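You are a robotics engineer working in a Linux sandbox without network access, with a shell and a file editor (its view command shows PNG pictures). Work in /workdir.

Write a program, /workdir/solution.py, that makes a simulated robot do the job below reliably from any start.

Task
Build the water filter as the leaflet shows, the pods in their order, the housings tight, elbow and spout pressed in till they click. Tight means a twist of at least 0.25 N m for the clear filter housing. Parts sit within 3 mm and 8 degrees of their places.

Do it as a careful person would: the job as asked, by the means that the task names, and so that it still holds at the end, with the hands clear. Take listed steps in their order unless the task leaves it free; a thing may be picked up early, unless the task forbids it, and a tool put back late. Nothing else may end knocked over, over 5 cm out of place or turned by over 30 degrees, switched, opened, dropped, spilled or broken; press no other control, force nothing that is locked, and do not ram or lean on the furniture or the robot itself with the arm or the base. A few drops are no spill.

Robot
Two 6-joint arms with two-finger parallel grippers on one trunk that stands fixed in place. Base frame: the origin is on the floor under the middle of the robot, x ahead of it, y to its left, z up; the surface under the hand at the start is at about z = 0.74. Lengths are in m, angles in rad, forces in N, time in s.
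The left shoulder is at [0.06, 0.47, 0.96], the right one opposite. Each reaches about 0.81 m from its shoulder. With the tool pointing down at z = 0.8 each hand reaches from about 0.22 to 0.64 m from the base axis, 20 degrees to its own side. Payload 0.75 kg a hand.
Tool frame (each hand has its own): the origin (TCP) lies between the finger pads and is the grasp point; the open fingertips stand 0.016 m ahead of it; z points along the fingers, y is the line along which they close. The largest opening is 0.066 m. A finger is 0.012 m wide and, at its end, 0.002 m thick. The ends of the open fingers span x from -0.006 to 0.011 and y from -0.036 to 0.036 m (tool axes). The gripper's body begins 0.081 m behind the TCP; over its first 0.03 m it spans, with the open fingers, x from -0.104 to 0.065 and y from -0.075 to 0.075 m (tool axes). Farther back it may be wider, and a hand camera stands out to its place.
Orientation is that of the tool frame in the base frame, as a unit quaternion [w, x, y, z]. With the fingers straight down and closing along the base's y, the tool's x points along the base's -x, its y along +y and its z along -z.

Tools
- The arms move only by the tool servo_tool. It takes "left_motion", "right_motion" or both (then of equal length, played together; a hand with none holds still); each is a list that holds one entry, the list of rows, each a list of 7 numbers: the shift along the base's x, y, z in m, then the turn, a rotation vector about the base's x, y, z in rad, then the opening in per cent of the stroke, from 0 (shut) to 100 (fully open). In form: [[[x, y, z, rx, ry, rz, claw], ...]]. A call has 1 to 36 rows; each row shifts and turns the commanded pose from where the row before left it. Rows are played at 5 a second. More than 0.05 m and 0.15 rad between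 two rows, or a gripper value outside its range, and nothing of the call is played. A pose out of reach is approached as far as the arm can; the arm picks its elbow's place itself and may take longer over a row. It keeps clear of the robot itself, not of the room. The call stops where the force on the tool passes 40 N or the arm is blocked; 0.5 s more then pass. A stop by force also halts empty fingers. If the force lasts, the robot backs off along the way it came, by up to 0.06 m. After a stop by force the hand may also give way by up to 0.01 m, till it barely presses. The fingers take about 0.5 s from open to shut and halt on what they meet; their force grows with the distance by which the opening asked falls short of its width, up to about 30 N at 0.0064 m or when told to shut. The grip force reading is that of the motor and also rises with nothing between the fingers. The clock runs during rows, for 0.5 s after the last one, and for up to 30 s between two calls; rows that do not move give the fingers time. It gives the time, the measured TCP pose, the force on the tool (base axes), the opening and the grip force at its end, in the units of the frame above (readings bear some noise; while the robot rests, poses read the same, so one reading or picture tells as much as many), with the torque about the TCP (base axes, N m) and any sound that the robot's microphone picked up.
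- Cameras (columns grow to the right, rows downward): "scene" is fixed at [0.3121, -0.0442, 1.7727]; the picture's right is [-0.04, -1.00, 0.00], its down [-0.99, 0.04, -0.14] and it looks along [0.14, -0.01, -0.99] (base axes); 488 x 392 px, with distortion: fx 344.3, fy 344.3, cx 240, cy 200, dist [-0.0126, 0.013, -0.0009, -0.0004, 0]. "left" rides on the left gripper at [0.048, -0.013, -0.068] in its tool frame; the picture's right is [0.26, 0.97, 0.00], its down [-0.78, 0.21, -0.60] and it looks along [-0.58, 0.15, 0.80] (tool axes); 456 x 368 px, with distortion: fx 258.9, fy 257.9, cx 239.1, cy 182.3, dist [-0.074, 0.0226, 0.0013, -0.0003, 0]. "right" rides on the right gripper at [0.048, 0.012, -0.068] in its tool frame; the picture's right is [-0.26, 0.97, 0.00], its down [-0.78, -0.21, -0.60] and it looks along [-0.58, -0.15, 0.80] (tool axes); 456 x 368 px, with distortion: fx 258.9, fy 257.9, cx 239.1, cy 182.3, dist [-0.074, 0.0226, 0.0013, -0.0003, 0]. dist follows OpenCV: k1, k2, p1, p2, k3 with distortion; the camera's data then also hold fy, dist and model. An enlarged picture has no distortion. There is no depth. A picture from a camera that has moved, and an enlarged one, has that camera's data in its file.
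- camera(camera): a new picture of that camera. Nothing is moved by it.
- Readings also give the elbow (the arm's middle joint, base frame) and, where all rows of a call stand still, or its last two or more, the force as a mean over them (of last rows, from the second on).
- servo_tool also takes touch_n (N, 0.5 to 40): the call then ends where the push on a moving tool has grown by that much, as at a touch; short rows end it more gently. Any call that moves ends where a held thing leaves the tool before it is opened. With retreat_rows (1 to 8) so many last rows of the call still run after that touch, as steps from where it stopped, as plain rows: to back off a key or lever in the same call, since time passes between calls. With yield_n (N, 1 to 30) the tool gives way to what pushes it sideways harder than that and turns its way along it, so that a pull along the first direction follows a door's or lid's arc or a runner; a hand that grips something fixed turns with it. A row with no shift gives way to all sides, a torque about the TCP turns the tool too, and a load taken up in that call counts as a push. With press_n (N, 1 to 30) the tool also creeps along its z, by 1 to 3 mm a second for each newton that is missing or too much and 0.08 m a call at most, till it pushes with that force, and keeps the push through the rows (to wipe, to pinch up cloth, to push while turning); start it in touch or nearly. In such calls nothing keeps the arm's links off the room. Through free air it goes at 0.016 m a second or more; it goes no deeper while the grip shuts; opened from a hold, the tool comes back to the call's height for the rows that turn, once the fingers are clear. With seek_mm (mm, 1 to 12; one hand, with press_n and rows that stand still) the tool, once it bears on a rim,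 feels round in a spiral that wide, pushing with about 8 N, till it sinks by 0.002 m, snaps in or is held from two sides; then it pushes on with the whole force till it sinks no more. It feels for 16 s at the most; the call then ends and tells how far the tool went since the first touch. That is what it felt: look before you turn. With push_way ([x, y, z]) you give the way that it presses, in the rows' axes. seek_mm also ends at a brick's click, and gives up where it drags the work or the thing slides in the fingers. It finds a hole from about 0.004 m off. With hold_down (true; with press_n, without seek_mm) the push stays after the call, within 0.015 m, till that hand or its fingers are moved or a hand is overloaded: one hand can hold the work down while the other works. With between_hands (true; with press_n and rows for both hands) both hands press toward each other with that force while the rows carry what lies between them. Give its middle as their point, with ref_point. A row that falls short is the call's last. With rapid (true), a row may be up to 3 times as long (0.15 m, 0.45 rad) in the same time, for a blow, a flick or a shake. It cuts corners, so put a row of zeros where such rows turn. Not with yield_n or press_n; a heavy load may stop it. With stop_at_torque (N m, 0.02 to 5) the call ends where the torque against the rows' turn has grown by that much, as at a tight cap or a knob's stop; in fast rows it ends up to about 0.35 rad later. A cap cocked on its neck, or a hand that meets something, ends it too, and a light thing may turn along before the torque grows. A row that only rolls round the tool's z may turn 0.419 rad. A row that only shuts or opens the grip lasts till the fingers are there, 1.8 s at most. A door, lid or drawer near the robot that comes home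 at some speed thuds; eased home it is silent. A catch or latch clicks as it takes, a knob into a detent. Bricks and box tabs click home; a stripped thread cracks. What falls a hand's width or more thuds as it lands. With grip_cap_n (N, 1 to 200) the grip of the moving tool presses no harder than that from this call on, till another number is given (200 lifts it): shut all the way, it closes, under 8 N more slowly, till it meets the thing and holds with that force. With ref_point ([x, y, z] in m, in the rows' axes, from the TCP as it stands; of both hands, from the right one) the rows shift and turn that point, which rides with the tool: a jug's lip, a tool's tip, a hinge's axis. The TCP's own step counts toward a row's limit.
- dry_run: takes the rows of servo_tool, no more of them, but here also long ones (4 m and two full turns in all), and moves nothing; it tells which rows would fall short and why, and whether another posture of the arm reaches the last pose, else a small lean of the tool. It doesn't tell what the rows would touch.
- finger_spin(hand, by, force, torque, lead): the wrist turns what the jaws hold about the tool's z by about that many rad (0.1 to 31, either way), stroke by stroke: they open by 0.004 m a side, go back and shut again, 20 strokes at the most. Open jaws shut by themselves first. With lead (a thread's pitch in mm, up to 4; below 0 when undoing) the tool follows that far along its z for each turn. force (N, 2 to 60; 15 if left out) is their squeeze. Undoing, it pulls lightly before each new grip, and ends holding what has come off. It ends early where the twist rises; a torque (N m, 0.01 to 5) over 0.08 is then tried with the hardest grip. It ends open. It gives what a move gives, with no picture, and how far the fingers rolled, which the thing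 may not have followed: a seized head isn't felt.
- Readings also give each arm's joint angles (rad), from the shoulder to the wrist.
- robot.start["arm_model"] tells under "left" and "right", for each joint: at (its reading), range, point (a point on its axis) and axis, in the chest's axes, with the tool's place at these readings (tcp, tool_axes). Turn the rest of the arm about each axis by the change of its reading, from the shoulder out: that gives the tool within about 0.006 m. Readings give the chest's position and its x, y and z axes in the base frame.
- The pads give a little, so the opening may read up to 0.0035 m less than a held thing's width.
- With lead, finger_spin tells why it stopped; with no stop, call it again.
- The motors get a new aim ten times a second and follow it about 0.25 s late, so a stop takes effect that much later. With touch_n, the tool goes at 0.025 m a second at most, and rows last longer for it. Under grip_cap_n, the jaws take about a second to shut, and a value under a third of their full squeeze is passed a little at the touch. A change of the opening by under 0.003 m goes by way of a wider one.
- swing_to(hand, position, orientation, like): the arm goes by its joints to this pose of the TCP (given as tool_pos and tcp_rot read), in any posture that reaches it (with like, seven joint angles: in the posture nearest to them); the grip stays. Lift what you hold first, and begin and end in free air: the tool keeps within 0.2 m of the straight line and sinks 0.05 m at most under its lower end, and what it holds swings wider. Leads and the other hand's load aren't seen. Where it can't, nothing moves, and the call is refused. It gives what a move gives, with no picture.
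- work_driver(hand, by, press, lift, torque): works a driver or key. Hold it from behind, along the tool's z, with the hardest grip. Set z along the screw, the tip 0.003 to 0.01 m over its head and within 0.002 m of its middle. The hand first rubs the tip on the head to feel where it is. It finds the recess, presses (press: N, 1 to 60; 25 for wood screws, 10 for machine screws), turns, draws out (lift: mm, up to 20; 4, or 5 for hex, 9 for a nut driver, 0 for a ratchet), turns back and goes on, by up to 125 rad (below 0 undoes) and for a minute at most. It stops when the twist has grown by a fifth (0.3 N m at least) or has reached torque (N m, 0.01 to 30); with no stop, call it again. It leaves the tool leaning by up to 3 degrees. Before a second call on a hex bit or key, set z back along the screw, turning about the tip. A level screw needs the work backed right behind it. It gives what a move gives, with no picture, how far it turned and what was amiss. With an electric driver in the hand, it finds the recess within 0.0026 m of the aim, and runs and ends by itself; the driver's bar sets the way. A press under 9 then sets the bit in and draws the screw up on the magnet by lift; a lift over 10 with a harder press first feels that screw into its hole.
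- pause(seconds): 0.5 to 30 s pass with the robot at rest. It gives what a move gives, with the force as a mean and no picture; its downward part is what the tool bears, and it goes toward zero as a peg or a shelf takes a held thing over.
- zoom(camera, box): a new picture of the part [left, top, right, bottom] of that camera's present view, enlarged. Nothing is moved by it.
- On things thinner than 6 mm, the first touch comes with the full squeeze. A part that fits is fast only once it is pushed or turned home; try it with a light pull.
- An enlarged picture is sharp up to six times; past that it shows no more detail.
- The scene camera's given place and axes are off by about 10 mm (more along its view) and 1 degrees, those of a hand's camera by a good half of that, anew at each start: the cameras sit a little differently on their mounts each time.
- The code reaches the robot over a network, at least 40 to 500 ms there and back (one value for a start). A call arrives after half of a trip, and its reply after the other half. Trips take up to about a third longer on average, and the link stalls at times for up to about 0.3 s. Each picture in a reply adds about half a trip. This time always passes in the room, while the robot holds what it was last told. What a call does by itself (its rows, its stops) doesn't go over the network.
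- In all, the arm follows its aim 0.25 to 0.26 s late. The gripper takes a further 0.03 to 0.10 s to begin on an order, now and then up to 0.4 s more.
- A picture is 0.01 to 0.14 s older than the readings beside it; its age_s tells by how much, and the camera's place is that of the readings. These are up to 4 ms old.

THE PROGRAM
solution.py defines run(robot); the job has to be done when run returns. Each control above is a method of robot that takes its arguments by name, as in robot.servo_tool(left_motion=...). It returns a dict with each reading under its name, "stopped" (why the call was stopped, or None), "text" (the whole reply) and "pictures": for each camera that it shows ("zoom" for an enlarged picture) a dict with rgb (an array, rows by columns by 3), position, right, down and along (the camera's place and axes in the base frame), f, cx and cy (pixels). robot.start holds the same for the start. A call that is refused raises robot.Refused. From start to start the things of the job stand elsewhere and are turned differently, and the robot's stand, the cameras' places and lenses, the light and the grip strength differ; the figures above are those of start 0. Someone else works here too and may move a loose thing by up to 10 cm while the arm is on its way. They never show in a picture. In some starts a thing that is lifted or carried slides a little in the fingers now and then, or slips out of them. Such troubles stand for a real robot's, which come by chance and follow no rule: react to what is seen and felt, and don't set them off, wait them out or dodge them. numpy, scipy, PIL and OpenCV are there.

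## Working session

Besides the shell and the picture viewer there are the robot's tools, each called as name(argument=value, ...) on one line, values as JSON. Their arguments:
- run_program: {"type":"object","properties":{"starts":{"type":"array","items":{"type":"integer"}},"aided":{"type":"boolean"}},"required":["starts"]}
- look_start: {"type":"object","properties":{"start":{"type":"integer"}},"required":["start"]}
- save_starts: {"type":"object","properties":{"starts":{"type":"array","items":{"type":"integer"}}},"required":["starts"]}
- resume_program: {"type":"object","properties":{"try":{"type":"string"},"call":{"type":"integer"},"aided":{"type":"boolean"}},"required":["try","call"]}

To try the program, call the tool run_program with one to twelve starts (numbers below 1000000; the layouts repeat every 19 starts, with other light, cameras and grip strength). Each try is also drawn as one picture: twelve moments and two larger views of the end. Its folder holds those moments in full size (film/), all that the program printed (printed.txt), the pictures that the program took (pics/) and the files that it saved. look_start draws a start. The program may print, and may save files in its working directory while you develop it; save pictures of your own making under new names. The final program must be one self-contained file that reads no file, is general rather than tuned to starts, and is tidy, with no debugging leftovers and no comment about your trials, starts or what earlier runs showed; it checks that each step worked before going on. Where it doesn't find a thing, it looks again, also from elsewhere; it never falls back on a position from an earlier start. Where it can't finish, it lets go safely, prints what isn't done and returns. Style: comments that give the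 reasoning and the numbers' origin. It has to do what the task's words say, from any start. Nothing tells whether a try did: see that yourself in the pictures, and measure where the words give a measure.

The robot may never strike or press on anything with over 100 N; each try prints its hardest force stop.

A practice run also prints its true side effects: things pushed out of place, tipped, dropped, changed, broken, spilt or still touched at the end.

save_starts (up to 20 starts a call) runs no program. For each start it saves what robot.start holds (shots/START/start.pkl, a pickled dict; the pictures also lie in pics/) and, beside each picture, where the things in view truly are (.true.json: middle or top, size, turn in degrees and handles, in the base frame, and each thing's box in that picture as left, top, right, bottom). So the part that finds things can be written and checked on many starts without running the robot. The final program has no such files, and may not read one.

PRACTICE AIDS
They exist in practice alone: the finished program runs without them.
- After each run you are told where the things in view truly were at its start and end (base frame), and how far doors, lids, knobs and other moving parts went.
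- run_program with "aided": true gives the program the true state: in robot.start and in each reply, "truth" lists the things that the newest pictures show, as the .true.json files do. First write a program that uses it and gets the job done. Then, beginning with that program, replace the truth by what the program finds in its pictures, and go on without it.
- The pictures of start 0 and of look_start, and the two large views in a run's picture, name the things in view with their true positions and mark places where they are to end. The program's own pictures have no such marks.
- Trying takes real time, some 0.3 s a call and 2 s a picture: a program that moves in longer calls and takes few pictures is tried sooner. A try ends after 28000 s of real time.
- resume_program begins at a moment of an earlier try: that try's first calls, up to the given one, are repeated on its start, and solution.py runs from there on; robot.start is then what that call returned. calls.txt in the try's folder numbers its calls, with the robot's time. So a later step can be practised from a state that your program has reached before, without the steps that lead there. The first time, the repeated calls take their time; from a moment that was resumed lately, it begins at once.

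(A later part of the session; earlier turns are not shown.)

```bash
cd /workdir && ls && cat build.py && wc -l parts/* exp/* tmp/*.py
```

```text
build.py
exp
parts
pics
runs
shots
solution.py
src
start0
tmp
import sys,glob
src='\n\n'.join(open(f).read().rstrip('\n')+'\n' for f in sorted(glob.glob('/workdir/parts/*.py')))
open('/workdir/tmp/sol.py','w').write(src)
for f in sys.argv[1:]:src+='\n\n'+open(f).read()
compile(src,'solution.py','exec')
open('/workdir/solution.py','w').write(src)
  102 parts/10_maths.py
  179 parts/40_arm.py
   75 exp/base.py
   20 exp/e1.py
   15 exp/e2.py
   14 exp/e3.py
   13 exp/e4.py
   86 tmp/ba.py
   25 tmp/col.py
   29 tmp/em.py
    3 tmp/f.py
   22 tmp/g.py
   60 tmp/geo.py
   12 tmp/geo2.py
   16 tmp/k.py
   13 tmp/m.py
   25 tmp/mock.py
   12 tmp/mont.py
   15 tmp/r.py
  283 tmp/sol.py
   15 tmp/t.py
    7 tmp/tau.py
 1041 total
```

```bash
cd /workdir && cat parts/10_maths.py parts/40_arm.py
```

```text
"""Builds the three-stage water filter with two arms."""
import cv2
import numpy as np
from scipy.optimize import least_squares
from scipy.spatial import ConvexHull
from scipy.spatial.transform import Rotation

X, Y, Z = np.eye(3)
MM = 1e-3
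DEG = np.pi / 180


class Setback(Exception):
    """A step went wrong; the caller looks again and has another go."""


# ---------------------------------------------------------------- poses
# A pose is a 4x4 matrix. All helpers also take stacks of their arguments.

def norm(v):
    return np.sqrt(np.sum(np.square(v), -1))


def unit(v):
    v = np.asarray(v, float)
    return v / (norm(v)[..., None] + 1e-12)


def wrap(angle):
    return (angle + np.pi) % (2 * np.pi) - np.pi


def rot(vector):
    vector = np.asarray(vector, float)
    return Rotation.from_rotvec(vector.reshape(-1, 3)).as_matrix().reshape(vector.shape + (3,))


def rotvec(R):
    return Rotation.from_matrix(R[..., :3, :3]).as_rotvec()


def pose(R=np.eye(3), p=(0, 0, 0)):
    T = np.zeros(np.broadcast_shapes(np.shape(R)[:-2], np.shape(p)[:-1]) + (4, 4))
    T[..., :3, :3], T[..., :3, 3], T[..., 3, 3] = R, p, 1
    return T


def shift(p):
    return pose(p=p)


def turn(axis, angle):
    return pose(rot(np.multiply.outer(angle, axis)))


def inv(T):
    R = np.swapaxes(T[..., :3, :3], -1, -2)
    return pose(R, -(R @ T[..., :3, 3:])[..., 0])


def apply(T, points):
    origin = T[:3, 3] if T.ndim == 2 else T[..., None, :3, 3]
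    return np.asarray(points, float) @ np.swapaxes(T[..., :3, :3], -1, -2) + origin


def nudged(T, step):
    """T shifted by step[:3] and turned about its own origin by step[3:], in base axes."""
    step = np.asarray(step, float)
    return pose(rot(step[..., 3:]) @ T[..., :3, :3], T[..., :3, 3] + step[..., :3])


def step_between(A, B):
    return np.concatenate([(B - A)[..., :3, 3], rotvec(B @ inv(A))], -1)


def swivel(T, point, vector):
    """T turned by a rotation vector about a point."""
    return shift(point) @ pose(rot(vector)) @ shift(-np.asarray(point)) @ T


def angle_between(a, b):
    return np.arctan2(norm(np.cross(a, b)), np.sum(a * b, -1))


def arc(a, b):
    """The shortest rotation vector that takes direction a to direction b."""
    axis = np.cross(a, b)
    return (unit(axis) if norm(axis) > 1e-9 else X) * angle_between(a, b)


def along(axis, p=(0, 0, 0)):
    """A pose at p whose z is the given axis."""
    return pose(rot(arc(Z, unit(axis))), p)


def leaning(heading, tilt, roll=0.0):
    """Tool pose whose fingers point down, raised by tilt toward the heading."""
    return turn(Z, heading) @ turn(Y, np.pi - np.asarray(tilt)) @ turn(Z, roll)


def grid(*axes):
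    return np.stack(np.meshgrid(*axes, indexing="ij"), -1).reshape(-1, len(axes))
# ---------------------------------------------------------------- arms
# Link lengths and joint ranges are those of robot.start["arm_model"]. The joints
# turn about z, y, y, z, y, z; with all at zero the arm points straight up.
UPPER_ARM = np.array([0.05955, 0.0, 0.3])
FOREARM, HAND = 0.3, 0.1998
JOINT_LOW = np.array([-3.054, -1.815, 0.035, -3.054, -1.832, -3.054])
JOINT_HIGH = np.array([3.054, 1.221, 3.106, 3.054, 2.199, 3.054])
# How far a joint trails its command because of friction, and how far the shoulder
# and the elbow droop per metre of overhang (rad; command minus reading in free air).
FRICTION = np.array([4, 14, 9, 3, 3, 4]) * 1e-3
DROOP = np.array([0, 36, 22, 0, 0, 0]) * 1e-3
STROKE = 0.066


class Arm:
    """One arm: its geometry, the errors of its readings, and moves that allow for friction.

    Joint vectors are always in terms of the readings; poses are true ones.
    """

    def __init__(self, robot, side):
        self.robot, self.side = robot, side
        self.sign = 1 if side == "left" else -1
        self.shoulder = np.array([0.06, 0.47 * self.sign, 0.96])
        self.mirror = np.array([-1, 1, 1, -1, 1, -1]) if side == "left" else np.ones(6)
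        self.base_error, self.joint_error, self.mount_error = np.zeros(3), np.zeros(6), np.zeros(6)
        self.take_readings(robot.start)
        self.aim = self.q.copy()      # what the motors were last told
        self.goal = self.q.copy()     # where that was meant to bring the joints
        self.drag = np.zeros(6)       # the way each joint last moved, -1 to 1
        self.trim = np.zeros(6)       # learnt remainder between aim and goal
        self.opening = STROKE
        self.load = None

    def take_readings(self, reply):
        def get(name):
            return np.array(reply[f"{self.side}_{name}"], float)
        # Angles come rounded to 1 mrad, the tool's place to 0.1 mm: merge the two.
        q = np.delete(get("joint angles"), 2) * self.mirror
        told = pose(Rotation.from_quat(np.roll(get("tcp_rot"), -1)).as_matrix(), get("tool_pos"))
        weight = np.repeat([5.0, 0.6], 3)
        J = self.jacobian(q) * weight[:, None]
        miss = step_between(self.links(q)[2], told) * weight
        self.q = q + np.linalg.solve(J.T @ J + np.eye(6), J.T @ miss)
        self.width, self.torque, self.force = float(get("grip_width")), get("wrist_torque"), get("ft_force")
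        self.reply = reply

    def links(self, q):
        """Elbow, wrist and tool pose of a faultless arm."""
        q = np.moveaxis(np.asarray(q, float), -1, 0)
        elbow = shift(self.shoulder) @ turn(Z, q[0]) @ turn(Y, q[1]) @ shift(UPPER_ARM)
        wrist = elbow @ turn(Y, q[2]) @ shift(FOREARM * Z)
        tool = wrist @ turn(Z, q[3]) @ turn(Y, q[4]) @ turn(Z, q[5]) @ shift(HAND * Z)
        return elbow[..., :3, 3], wrist[..., :3, 3], tool

    def jacobian(self, q):
        return step_between(self.links(q)[2], self.links(q + 1e-5 * np.eye(6))[2]).T / 1e-5

    def tool(self, q=None):
        return shift(self.base_error) @ self.links((self.q if q is None else q) + self.joint_error)[2]

    def postures(self, T):
        """Both wrist postures that reach T, elbow up; NaN where T is out of reach."""
        x, y, z = np.moveaxis(T[..., :3, 3] - HAND * T[..., :3, 2] - self.shoulder - self.base_error, -1, 0)
        upper, kink = norm(UPPER_ARM), np.arctan2(UPPER_ARM[0], UPPER_ARM[2])
        cosine = (x * x + y * y + z * z - upper ** 2 - FOREARM ** 2) / (2 * upper * FOREARM)
        bend = np.arccos(np.clip(cosine, -1, 1))
        q1, q3 = np.arctan2(y, x), bend + kink
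        q2 = (np.arctan2(np.hypot(x, y), z) - kink
              - np.arctan2(FOREARM * np.sin(bend), upper + FOREARM * np.cos(bend)))
        M = inv(turn(Z, q1) @ turn(Y, q2 + q3)) @ T
        q4, q6 = np.arctan2(M[..., 1, 2], M[..., 0, 2]), np.arctan2(M[..., 2, 1], -M[..., 2, 0])
        q5 = np.arccos(np.clip(M[..., 2, 2], -1, 1))
        both = np.stack([np.stack([q1, q2, q3, q4, q5, q6], -1),
                         np.stack([q1, q2, q3, q4 + np.pi, -q5, q6 + np.pi], -1)])
        return np.where((np.abs(cosine) < 1)[..., None], wrap(both - self.joint_error), np.nan)

    def follow(self, poses, q=None):
        """The joint path through the poses that keeps the wrist's posture, or None."""
        q, path = self.goal if q is None else q, []
        for both in np.swapaxes(self.postures(np.asarray(poses)), 0, 1):
            change = min(wrap(both - q), key=norm)
            q = q + change
            if not np.all((q > JOINT_LOW) & (q < JOINT_HIGH)):
                return None
            path.append(q)

    def send(self, aims, **options):
        """Plays joint aims as rows; tells whether all of them were played."""
        poses = self.links(np.vstack([self.aim, aims]))[2]
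        rows = []
        for step in step_between(poses[:-1], poses[1:]):
            parts = int(max(norm(step[:3]) / 0.049, norm(step[3:]) / 0.148)) + 1
            rows += [[*(step / parts).tolist(), float(100 * self.opening / STROKE)]] * parts
        for first in range(0, len(rows), 36):
            motion = {f"{self.side}_motion": [rows[first:first + 36]]}
            self.take_readings(self.robot.servo_tool(**motion, **options))
            if self.reply["stopped"]:
                self.aim, self.goal, self.drag = self.q.copy(), self.q.copy(), np.zeros(6)
                return False
        self.aim = aims[-1]
        return True

    def lead(self, q):
        """The aim that brings the joints to q."""
        elbow, _, tool = self.links(q)
        centre = apply(tool, -0.1 * Z)
        overhang = np.array([0, norm((centre - self.shoulder)[:2]), norm((centre - elbow)[:2]), 0, 0, 0])
        return q - DROOP * overhang + FRICTION * self.drag + self.trim

    def play(self, path, **options):
        aims = []
        for q in path:
            self.drag = np.clip(self.drag + (q - self.goal) / 1.5e-3, -1, 1)
            self.goal = q
            aims.append(self.lead(q))
        return self.send(np.array(aims), **options)

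    def swing(self, q):
        """Goes straight in joint space; unlike rows, this can pass a straight wrist."""
        self.drag, self.trim = np.clip(self.drag + (q - self.q) / 0.02, -1, 1), np.zeros(6)
        aim = self.lead(q)
        T = self.links(aim)[2]
        try:
            self.take_readings(self.robot.swing_to(
                hand=self.side, position=T[:3, 3].tolist(), like=np.insert(aim * self.mirror, 2, 0).tolist(),
                orientation=np.roll(Rotation.from_matrix(T[:3, :3]).as_quat(), 1).tolist()))
        except self.robot.Refused as refusal:
            raise Setback(f"swing refused: {refusal}")
        self.aim, self.goal = aim, q

    def line(self, T, speed):
        """The joint path that takes the tool straight to T at about that speed (m/s)."""
        start = self.tool(self.goal)
        step = step_between(start, T)
        rows = int(max(norm(step[:3]), 0.12 * norm(step[3:])) * 5 / speed) + 2
        path = self.follow(nudged(start, np.outer(eased(rows), step)))
        if path is None:
            raise Setback("out of reach")
        return path

    def slide(self, T, speed=0.06, **options):
        return self.play(self.line(T, speed), **options)

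    def settle(self, T, way=-Z, within=1.0 * MM, tries=5):
        """Brings the tool to T in free air, ready to go on along way.

        Friction is repeatable only if every joint arrives from a known side, so each
        try backs off by a few millimetres, comes again and learns what is left over.
        """
        path = self.line(T, 0.1)
        q = path[-1]
        rates = np.linalg.lstsq(self.jacobian(q), np.r_[way, 0, 0, 0], rcond=1e-3)[0]
        run_up = np.where(rates < 0, -1, 1) * np.array([4, 7, 6, 8, 8, 12]) * 1e-3
        path = path - np.outer(eased(len(path)), run_up)
        for done in range(tries):
            self.play([*path, *(q - np.outer([1, 0.7, 0.35, 0, 0], run_up))])
            miss = step_between(self.tool(), T)
            if norm(miss[:3] - 0.7 * (miss[:3] @ way) * way) < within and norm(miss[3:]) < 0.025:
                break
            self.learn(1 / (1 + done))
            path = [q - run_up]
        self.learn()

    def learn(self, share=1.0):
        """Takes the gap between goal and readings as part of the lead; for free air only."""
        gap = share * (self.goal - self.q)
        self.trim, self.goal = self.trim + gap, self.goal - gap

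    def grip(self, opening, **options):
        self.opening = float(np.clip(opening, 0, STROKE))
        self.send(np.array([self.aim] * 2), **options)


def eased(rows):
    """Fractions of a move, row by row, that start and end gently."""
    t = np.arange(1, rows + 1) / rows
    return t - 0.6 * np.sin(2 * np.pi * t) / (2 * np.pi)
```

```bash
cd /workdir && cat exp/base.py exp/e1.py exp/e2.py exp/e3.py exp/e4.py tmp/mock.py tmp/mont.py
```

```text
import sys,pickle
np.set_printoptions(precision=1,suppress=True,linewidth=170)
ST=[np.array([.54807,-.0301+k*.09,.7817]) for k in(1,0,-1)]
class Lab:
    def __init__(s,robot):
        sys.stdout=open('log.txt','w',buffering=1)
        s.robot=robot;s.A={h:Arm(robot,h) for h in('left','right')};s.n=0;s.pics=[];s.D=[]
        C=pickle.load(open('/workdir/tmp/c7.pkl','rb'))
        for h,a in s.A.items():
            x=C[h];a.joint_error=x[:6];a.base_error=x[12:];a.mount_error=np.r_[x[9:12],x[6:9]]
            if a.width<.06:a.opening=0
    def best(s,a,T):
        b=a.postures(T);return min(b,key=lambda q:abs(q[3])+abs(q[5]))
    def at(s,a,p,tilt,yaw=0,roll=0,heading=None):
        d=np.array(p)-a.shoulder
        return shift(p)@leaning(np.arctan2(d[1],d[0])+yaw*DEG if heading is None else heading*DEG,tilt*DEG,roll*DEG)
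    def high(s,T,z=.97):
        U=T.copy();U[2,3]=max(z,U[2,3]);return U
    def over(s,a,T,z=.97):
        def up(T):
            U=s.high(T,z)
            for k in range(30):
                q=s.best(a,U)
                if q[2]>.4:return q
                U=shift(-.005*unit((U[:3,3]-a.shoulder)*[1,1,0]))@U
        [a.swing(q) for q in(up(a.tool(a.goal)),up(T),s.best(a,T))]
        if np.abs(a.q-a.goal).max()>.08:print('OFF',a.q*1e3,a.goal*1e3)
    def park(s,a):
        s.over(a,s.at(a,[.45,.33*a.sign-.03,.97],55,heading=-62*a.sign))
    def cam(s,a):
        R=np.array([[.2567,-.7751,-.5774],[.9665,.206,.1532],[0,-.5974,.802]]);p=np.array([.0475,-.012,-.0677])
        if a.sign<0:R=np.diag([1,-1,1])@R@np.diag([-1,1,1]);p=p*[1,-1,1]
        return a.tool()@pose(R,p)
    def shot(s,h,tag,p=None,size=.12):
        if p is None:r=s.robot.camera(camera=h);pic=r['pictures'][h]
        else:
            if h=='scene':
                c=s.robot.start['pictures'].get('scene') or s.robot.camera(camera='scene')['pictures']['scene'];T=pose(np.array([c['right'],c['down'],c['along']]).T,c['position']);f,cx,cy,W,H=344,240,200,488,392
            else:T=s.cam(s.A[h]);f,cx,cy,W,H=258,239,182,456,368
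            v=apply(inv(T),p);u=np.array([cx,cy])+f*v[:2]/v[2];w=min(f*size/2/v[2],200);u=np.clip(u,[w,w*.8],[W-w,H-w*.8])
            r=s.robot.zoom(camera=h,box=[int(u[0]-w),int(u[1]-w*.8),int(u[0]+w),int(u[1]+w*.8)]);pic=r['pictures']['zoom']
        im=np.asarray(pic['rgb'],np.uint8)[...,::-1].copy()
        if h!='scene':im=im[::-1,::-1].copy()
        cv2.putText(im,tag,(5,20),0,.7,(0,255,255),2);cv2.imwrite('x%03d.png'%s.n,im);s.n+=1
        t=r.get('truth');s.truth=t['things'] if isinstance(t,dict) else t
        s.pics.append((h,tag,pic,{k:(a.q.copy(),a.width) for k,a in s.A.items()},s.truth));pickle.dump(s.pics[-1],open('p%03d.pkl'%(s.n-1),'wb'))
    def true(s,name,p):
        L=[t for t in s.truth if name in t['name']]
        if not L:print('   no truth for',name);return np.array(p)
        t=min(L,key=lambda t:norm(np.array(t['centre'])-p));print('   true',name,(np.array(t['centre'])-p)*1e3,'tilt',t['tilt'],'yaw',t['yaw']);return np.array(t['centre'])
    def show(s,a,tag,T=None):
        T=a.tool(a.goal) if T is None else T
        s.D.append((tag,a.side,a.aim.copy(),a.q.copy(),a.force,a.torque));pickle.dump(s.D,open('D.pkl','wb'))
        extra=[l for l in a.reply['text'].split('\n') if not l.startswith(('left_','right_','chest','time_s','left joints','right joints'))]
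        print(tag,'t',a.reply.get('time_s'),'miss',step_between(T,a.tool())*1e3,'w %.1f'%(a.width*1e3),'F',a.force,'M',a.torque*100,a.reply['stopped'] or '',*extra)
    def pick(s,a,T,opening=STROKE,back=.05,**k):
        way=T[:3,2];U=shift(-back*way)@T;a.opening=opening
        s.over(a,U);a.settle(shift(-.03*way)@T,way);s.show(a,'settled',shift(-.03*way)@T);a.slide(T);s.show(a,'at',T);a.grip(0,**k);s.show(a,'gripped',T)
    def job(L,r,name,c,hold,tilt,deep,goal,entry,lift,push,heading=None,opening=STROKE,size=.14,z=.97,lean=np.zeros(3),keep=False,yaw=0):
        o='left' if r.side=='right' else 'right'
        c=np.array(c);T=L.at(r,c+hold*Z,tilt,heading=heading)@shift([-.003,0,-deep])
        print('==',name);L.pick(r,T,opening)
        G=inv(T)@shift(c)
        r.slide(shift(lift*Z)@T);L.show(r,'lifted');L.shot(r.side,name+' lifted');L.true(name,(r.tool()@G)[:3,3])
        P=L.at(r,goal+hold*Z,tilt,yaw)@shift([-.003,0,-deep])
        L.over(r,shift((entry+.025)*Z)@P,z);H=shift((entry+.006)*Z+lean)@P;r.settle(H);L.show(r,'hover',H)
        L.shot(r.side,name+' hover');L.shot(o,name+' hover',goal+entry*Z*.6,size);t=L.true(name,goal+(entry+.006)*Z+lean)
        d=goal+(entry+.006)*Z+lean-t
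        if norm(d[:2])>.0012 and norm(d)<.012:P=shift(d)@P;H=shift(d)@H;r.settle(H);L.show(r,'hover',H)
        for h in[entry-.006,.001]+push:
            r.slide(shift(h*Z+lean*(h>.002))@P,.04);L.show(r,'down %.0f'%(h*1e3),P)
        L.shot(o,name+' down',goal,size);L.true(name,goal)
        if keep:return P
        r.slide(P);r.grip(r.width+.014);L.show(r,'open',P);r.slide(shift(-.04*P[:3,2]+.01*Z)@P)
        L.shot(o,name+' left',goal,size);L.true(name,goal)
def run(robot):
    L=Lab(robot);l,r=L.A['left'],L.A['right'];L.park(l)
    def job(name,c,hold,tilt,deep,goal,entry,lift,push,heading=None,opening=STROKE,size=.14,z=.97):
        c=np.array(c);T=L.at(r,c+hold*Z,tilt,heading=heading)@shift([-.003,0,-deep])
        print('==',name);L.pick(r,T,opening);L.shot('right',name+' grip');L.true(name,c)
        G=inv(T)@shift(c)
        r.slide(shift(lift*Z)@T);L.show(r,'lifted');L.shot('right',name+' lifted');L.true(name,(r.tool()@G)[:3,3])
        P=L.at(r,goal+hold*Z,tilt)@shift([-.003,0,-deep])
        L.over(r,shift((entry+.025)*Z)@P,z);H=shift((entry+.006)*Z)@P;r.settle(H);L.show(r,'hover',H)
        L.shot('right',name+' hover');L.shot('left',name+' hover',goal+entry*Z*.6,size);t=L.true(name,goal+(entry+.006)*Z)
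        d=goal+(entry+.006)*Z-t
        if norm(d[:2])>.0012 and norm(d)<.012:P=shift(d)@P;H=shift(d)@H;r.settle(H);L.show(r,'hover',H)
        for h in([entry-.004,entry/2] if entry>.012 else [])+[.001]+push:
            r.slide(shift(h*Z)@P,.04);L.show(r,'down %.0f'%(h*1e3),P)
        L.shot('left',name+' down',goal,size);L.true(name,goal)
        r.slide(P);r.grip(r.width+.014);L.show(r,'open',P);r.slide(shift(-.04*P[:3,2]+.01*Z)@P)
        L.shot('left',name+' left',goal,size);L.true(name,goal)
    job('ring',[.34,-.01,.762],0,30,.012,ST[2]+.002*Z,.014,.04,[-.005],heading=0)
    job('tube',[.48,-.265,.8095],.03,30,.006,ST[2]+.0475*Z,.018,.04,[-.008,-.016,-.03],opening=.035,size=.18,z=1.0)
    job('orange',[.415,-.039,.762],.002,30,.008,ST[2]+.024*Z,.087,.04,[-.006],size=.18)
def run(robot):
    L=Lab(robot);l,r=L.A['left'],L.A['right']
    for h in(-90,0,90):r.swing(L.best(r,L.at(r,[.50,-.33,.93],0,heading=h)))
    g=np.array([.548,-.1824,.7817+.027])
    P=L.at(r,g,38,heading=20)@shift([-.003,0,-.008])
    r.swing(L.best(r,shift(.12*Z)@P));r.swing(L.best(r,shift(.05*Z)@P))
    r.settle(shift(.026*Z)@P);L.show(r,'hover');L.shot('right','spout hover');L.shot('scene','hover',g,.2)
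    r.slide(shift(.012*Z)@P,.03);L.show(r,'12',P);r.slide(P,.03);L.show(r,'0',P);L.shot('right','spout 0')
    r.slide(shift(.004*Z)@P,.03);r.grip(.04);L.shot('right','open');P=shift(-.011*Z)@P;r.settle(shift(.003*Z)@P);r.grip(0)
    K=np.array([100,265,227,78,50,40]);base=r.aim.copy();J=r.jacobian(r.q)
    for F in(0,3,6,9,12,15,18,22,26,0):
        r.send(np.array([base+J[2]*-F/K]*3));L.show(r,'F%d'%F,P)
        if F in(9,26):L.shot('right','F%d'%F)
    r.send(np.array([base+J[2]*12/K]*3));L.show(r,'pull',P);r.send(np.array([base]*3))
    r.grip(.04);r.slide(shift(-.04*P[:3,2])@P);L.shot('right','left');L.shot('scene','left',g,.2);L.true('spout',g)
def run(robot):
    L=Lab(robot);l,r=L.A['left'],L.A['right']
    S=ST[0];z=.8886
    P=lambda yaw,z:L.at(l,[S[0],S[1],z],30,yaw)@shift([-.003,0,-.008])
    l.drag[:]=[0,1,-1,0,-1,0];l.aim=l.lead(l.goal);l.grip(STROKE);l.settle(P(30,z));l.grip(0)
    for k in range(9):
        for a in(30,20,10,0,-10,-20):
            l.play(l.follow([P(y,z-.001) for y in np.linspace(a,a-10,4)[1:]]))
            print(k,a,'lag %.0f Mz %.2f'%(step_between(P(a-10,z),l.tool())[5]*1e3,l.torque[2]),[t for t in l.reply['text'].split('\n') if not t.startswith(('left_','right_','chest','time_s','left joints','stops so'))] or '',end=' | ')
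        print()
        l.grip(STROKE)
        L.shot('right','s%d'%k,S+.02*Z,.1)
        l.play(l.follow([P(y,z) for y in -30+60*eased(10)]))
        l.grip(0)
def run(robot):
    L=Lab(robot);l,r=L.A['left'],L.A['right'];L.over(r,L.at(r,[.3,-.55,1.0],10))
    rng=np.random.default_rng(1);a=l
    for p,tilt in(([.548,-.03,.89],34),([.548,-.03,.89],43),([.548,.06,.83],45)):
        T=L.at(a,p,tilt,10);q0=L.best(a,T);L.over(a,T);print(q0.round(2).tolist())
        rates=np.linalg.solve(a.jacobian(q0),np.r_[-Z,0,0,0]);sg=np.where(rates<-.15,-1,1);print(rates)
        base=sg*np.array([5,9,7,9,9,14])*1e-3
        for name,ru,prof in(('slow',base*1.5,[1,1,1,.95,.8,.6,.4,.2,0,0,0]),('cart',base*[1,.3,.5,1,.5,1]+rates*.012,[.5,1,1,.95,.8,.6,.4,.2,0,0,0]),('small',base*.7,[.5,1,1,.8,.5,.25,0,0,0]),
                            ('ease',base*2,[.5,1,1,.95,.7,.45,.25,.12,.05,0,0,0]),('cartq',base*[1,.3,.5,1,.5,1]+rates*.012,[1,1,.6,.3,.1,0,0])):
            E=[]
            for i in range(8):
                q=a.follow([shift(rng.normal(size=3)*.0015)@T])[0];a.play(q-np.outer(prof,ru));E.append(np.r_[step_between(a.tool(q),a.tool())[:3],a.q-q]*1e3)
            print(name,np.mean(E,0),np.std(E,0,ddof=1))
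"""kinematics-only stand-in for the robot: catches my own slips before a real try"""
import sys,os,runpy,pickle,numpy as np
os.makedirs('/workdir/tmp/mock',exist_ok=True);os.chdir('/workdir/tmp/mock')
S=runpy.run_path('/workdir/solution.py');globals().update({k:S[k] for k in('Arm','Rotation','nudged','pose')})
class R:
    class Refused(Exception):pass
    def __init__(s):
        s.start=pickle.load(open('/workdir/shots/0/start.pkl','rb'));s.A={h:Arm(s,h) for h in('left','right')};s.w={h:.066 for h in s.A};s.n=0
    def rep(s):
        r=dict(s.start,stopped=None,text='');s.n+=1
        for h,a in s.A.items():
            q=a.q+[0,.02,.008,0,0,0];T=a.links(q)[2];r[h+'_joint angles']=np.insert(q*a.mirror,2,0);r[h+'_tool_pos']=T[:3,3];r[h+'_tcp_rot']=np.roll(Rotation.from_matrix(T[:3,:3]).as_quat(),1);r[h+'_grip_width']=s.w[h]
        return r
    def servo_tool(s,**k):
        for h,a in s.A.items():
            for row in k.get(h+'_motion',[[]])[0]:
                q=a.follow([nudged(a.tool(),row[:6])],a.q)[0]
                if abs(q[4])<.1 or q[2]<.3:print('WARN',s.n,h,q,file=sys.stderr)
                a.q=q;s.w[h]=max(row[6]*.00066,.02)
        return s.rep()
    def swing_to(s,hand,like,**k):s.A[hand].q=np.delete(like,2)*s.A[hand].mirror;return s.rep()
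    def pause(s,**k):return s.rep()
    def camera(s,camera):return {'pictures':s.start['pictures'],'truth':[]}
    def zoom(s,camera,box):return {'pictures':{'zoom':s.start['pictures'][camera]},'truth':[]}
r=R();S['run'](r);print('mock ok',r.n,'calls',file=sys.stderr)
import sys,cv2,numpy as np
def mont(files,out,cols=3,scale=1):
    ims=[cv2.imread(f) if isinstance(f,str) else f for f in files]
    ims=[cv2.resize(i,None,fx=scale,fy=scale,interpolation=cv2.INTER_CUBIC if scale>1 else cv2.INTER_AREA) for i in ims]
    h=max(i.shape[0] for i in ims);w=max(i.shape[1] for i in ims)
    rows=(len(ims)+cols-1)//cols
    M=np.zeros((h*rows,w*cols,3),np.uint8)
    for k,i in enumerate(ims):
        M[k//cols*h:k//cols*h+i.shape[0],k%cols*w:k%cols*w+i.shape[1]]=i
    cv2.imwrite(out,M)
if __name__=='__main__':
    mont(sys.argv[4:],sys.argv[1],int(sys.argv[2]),float(sys.argv[3]))
```

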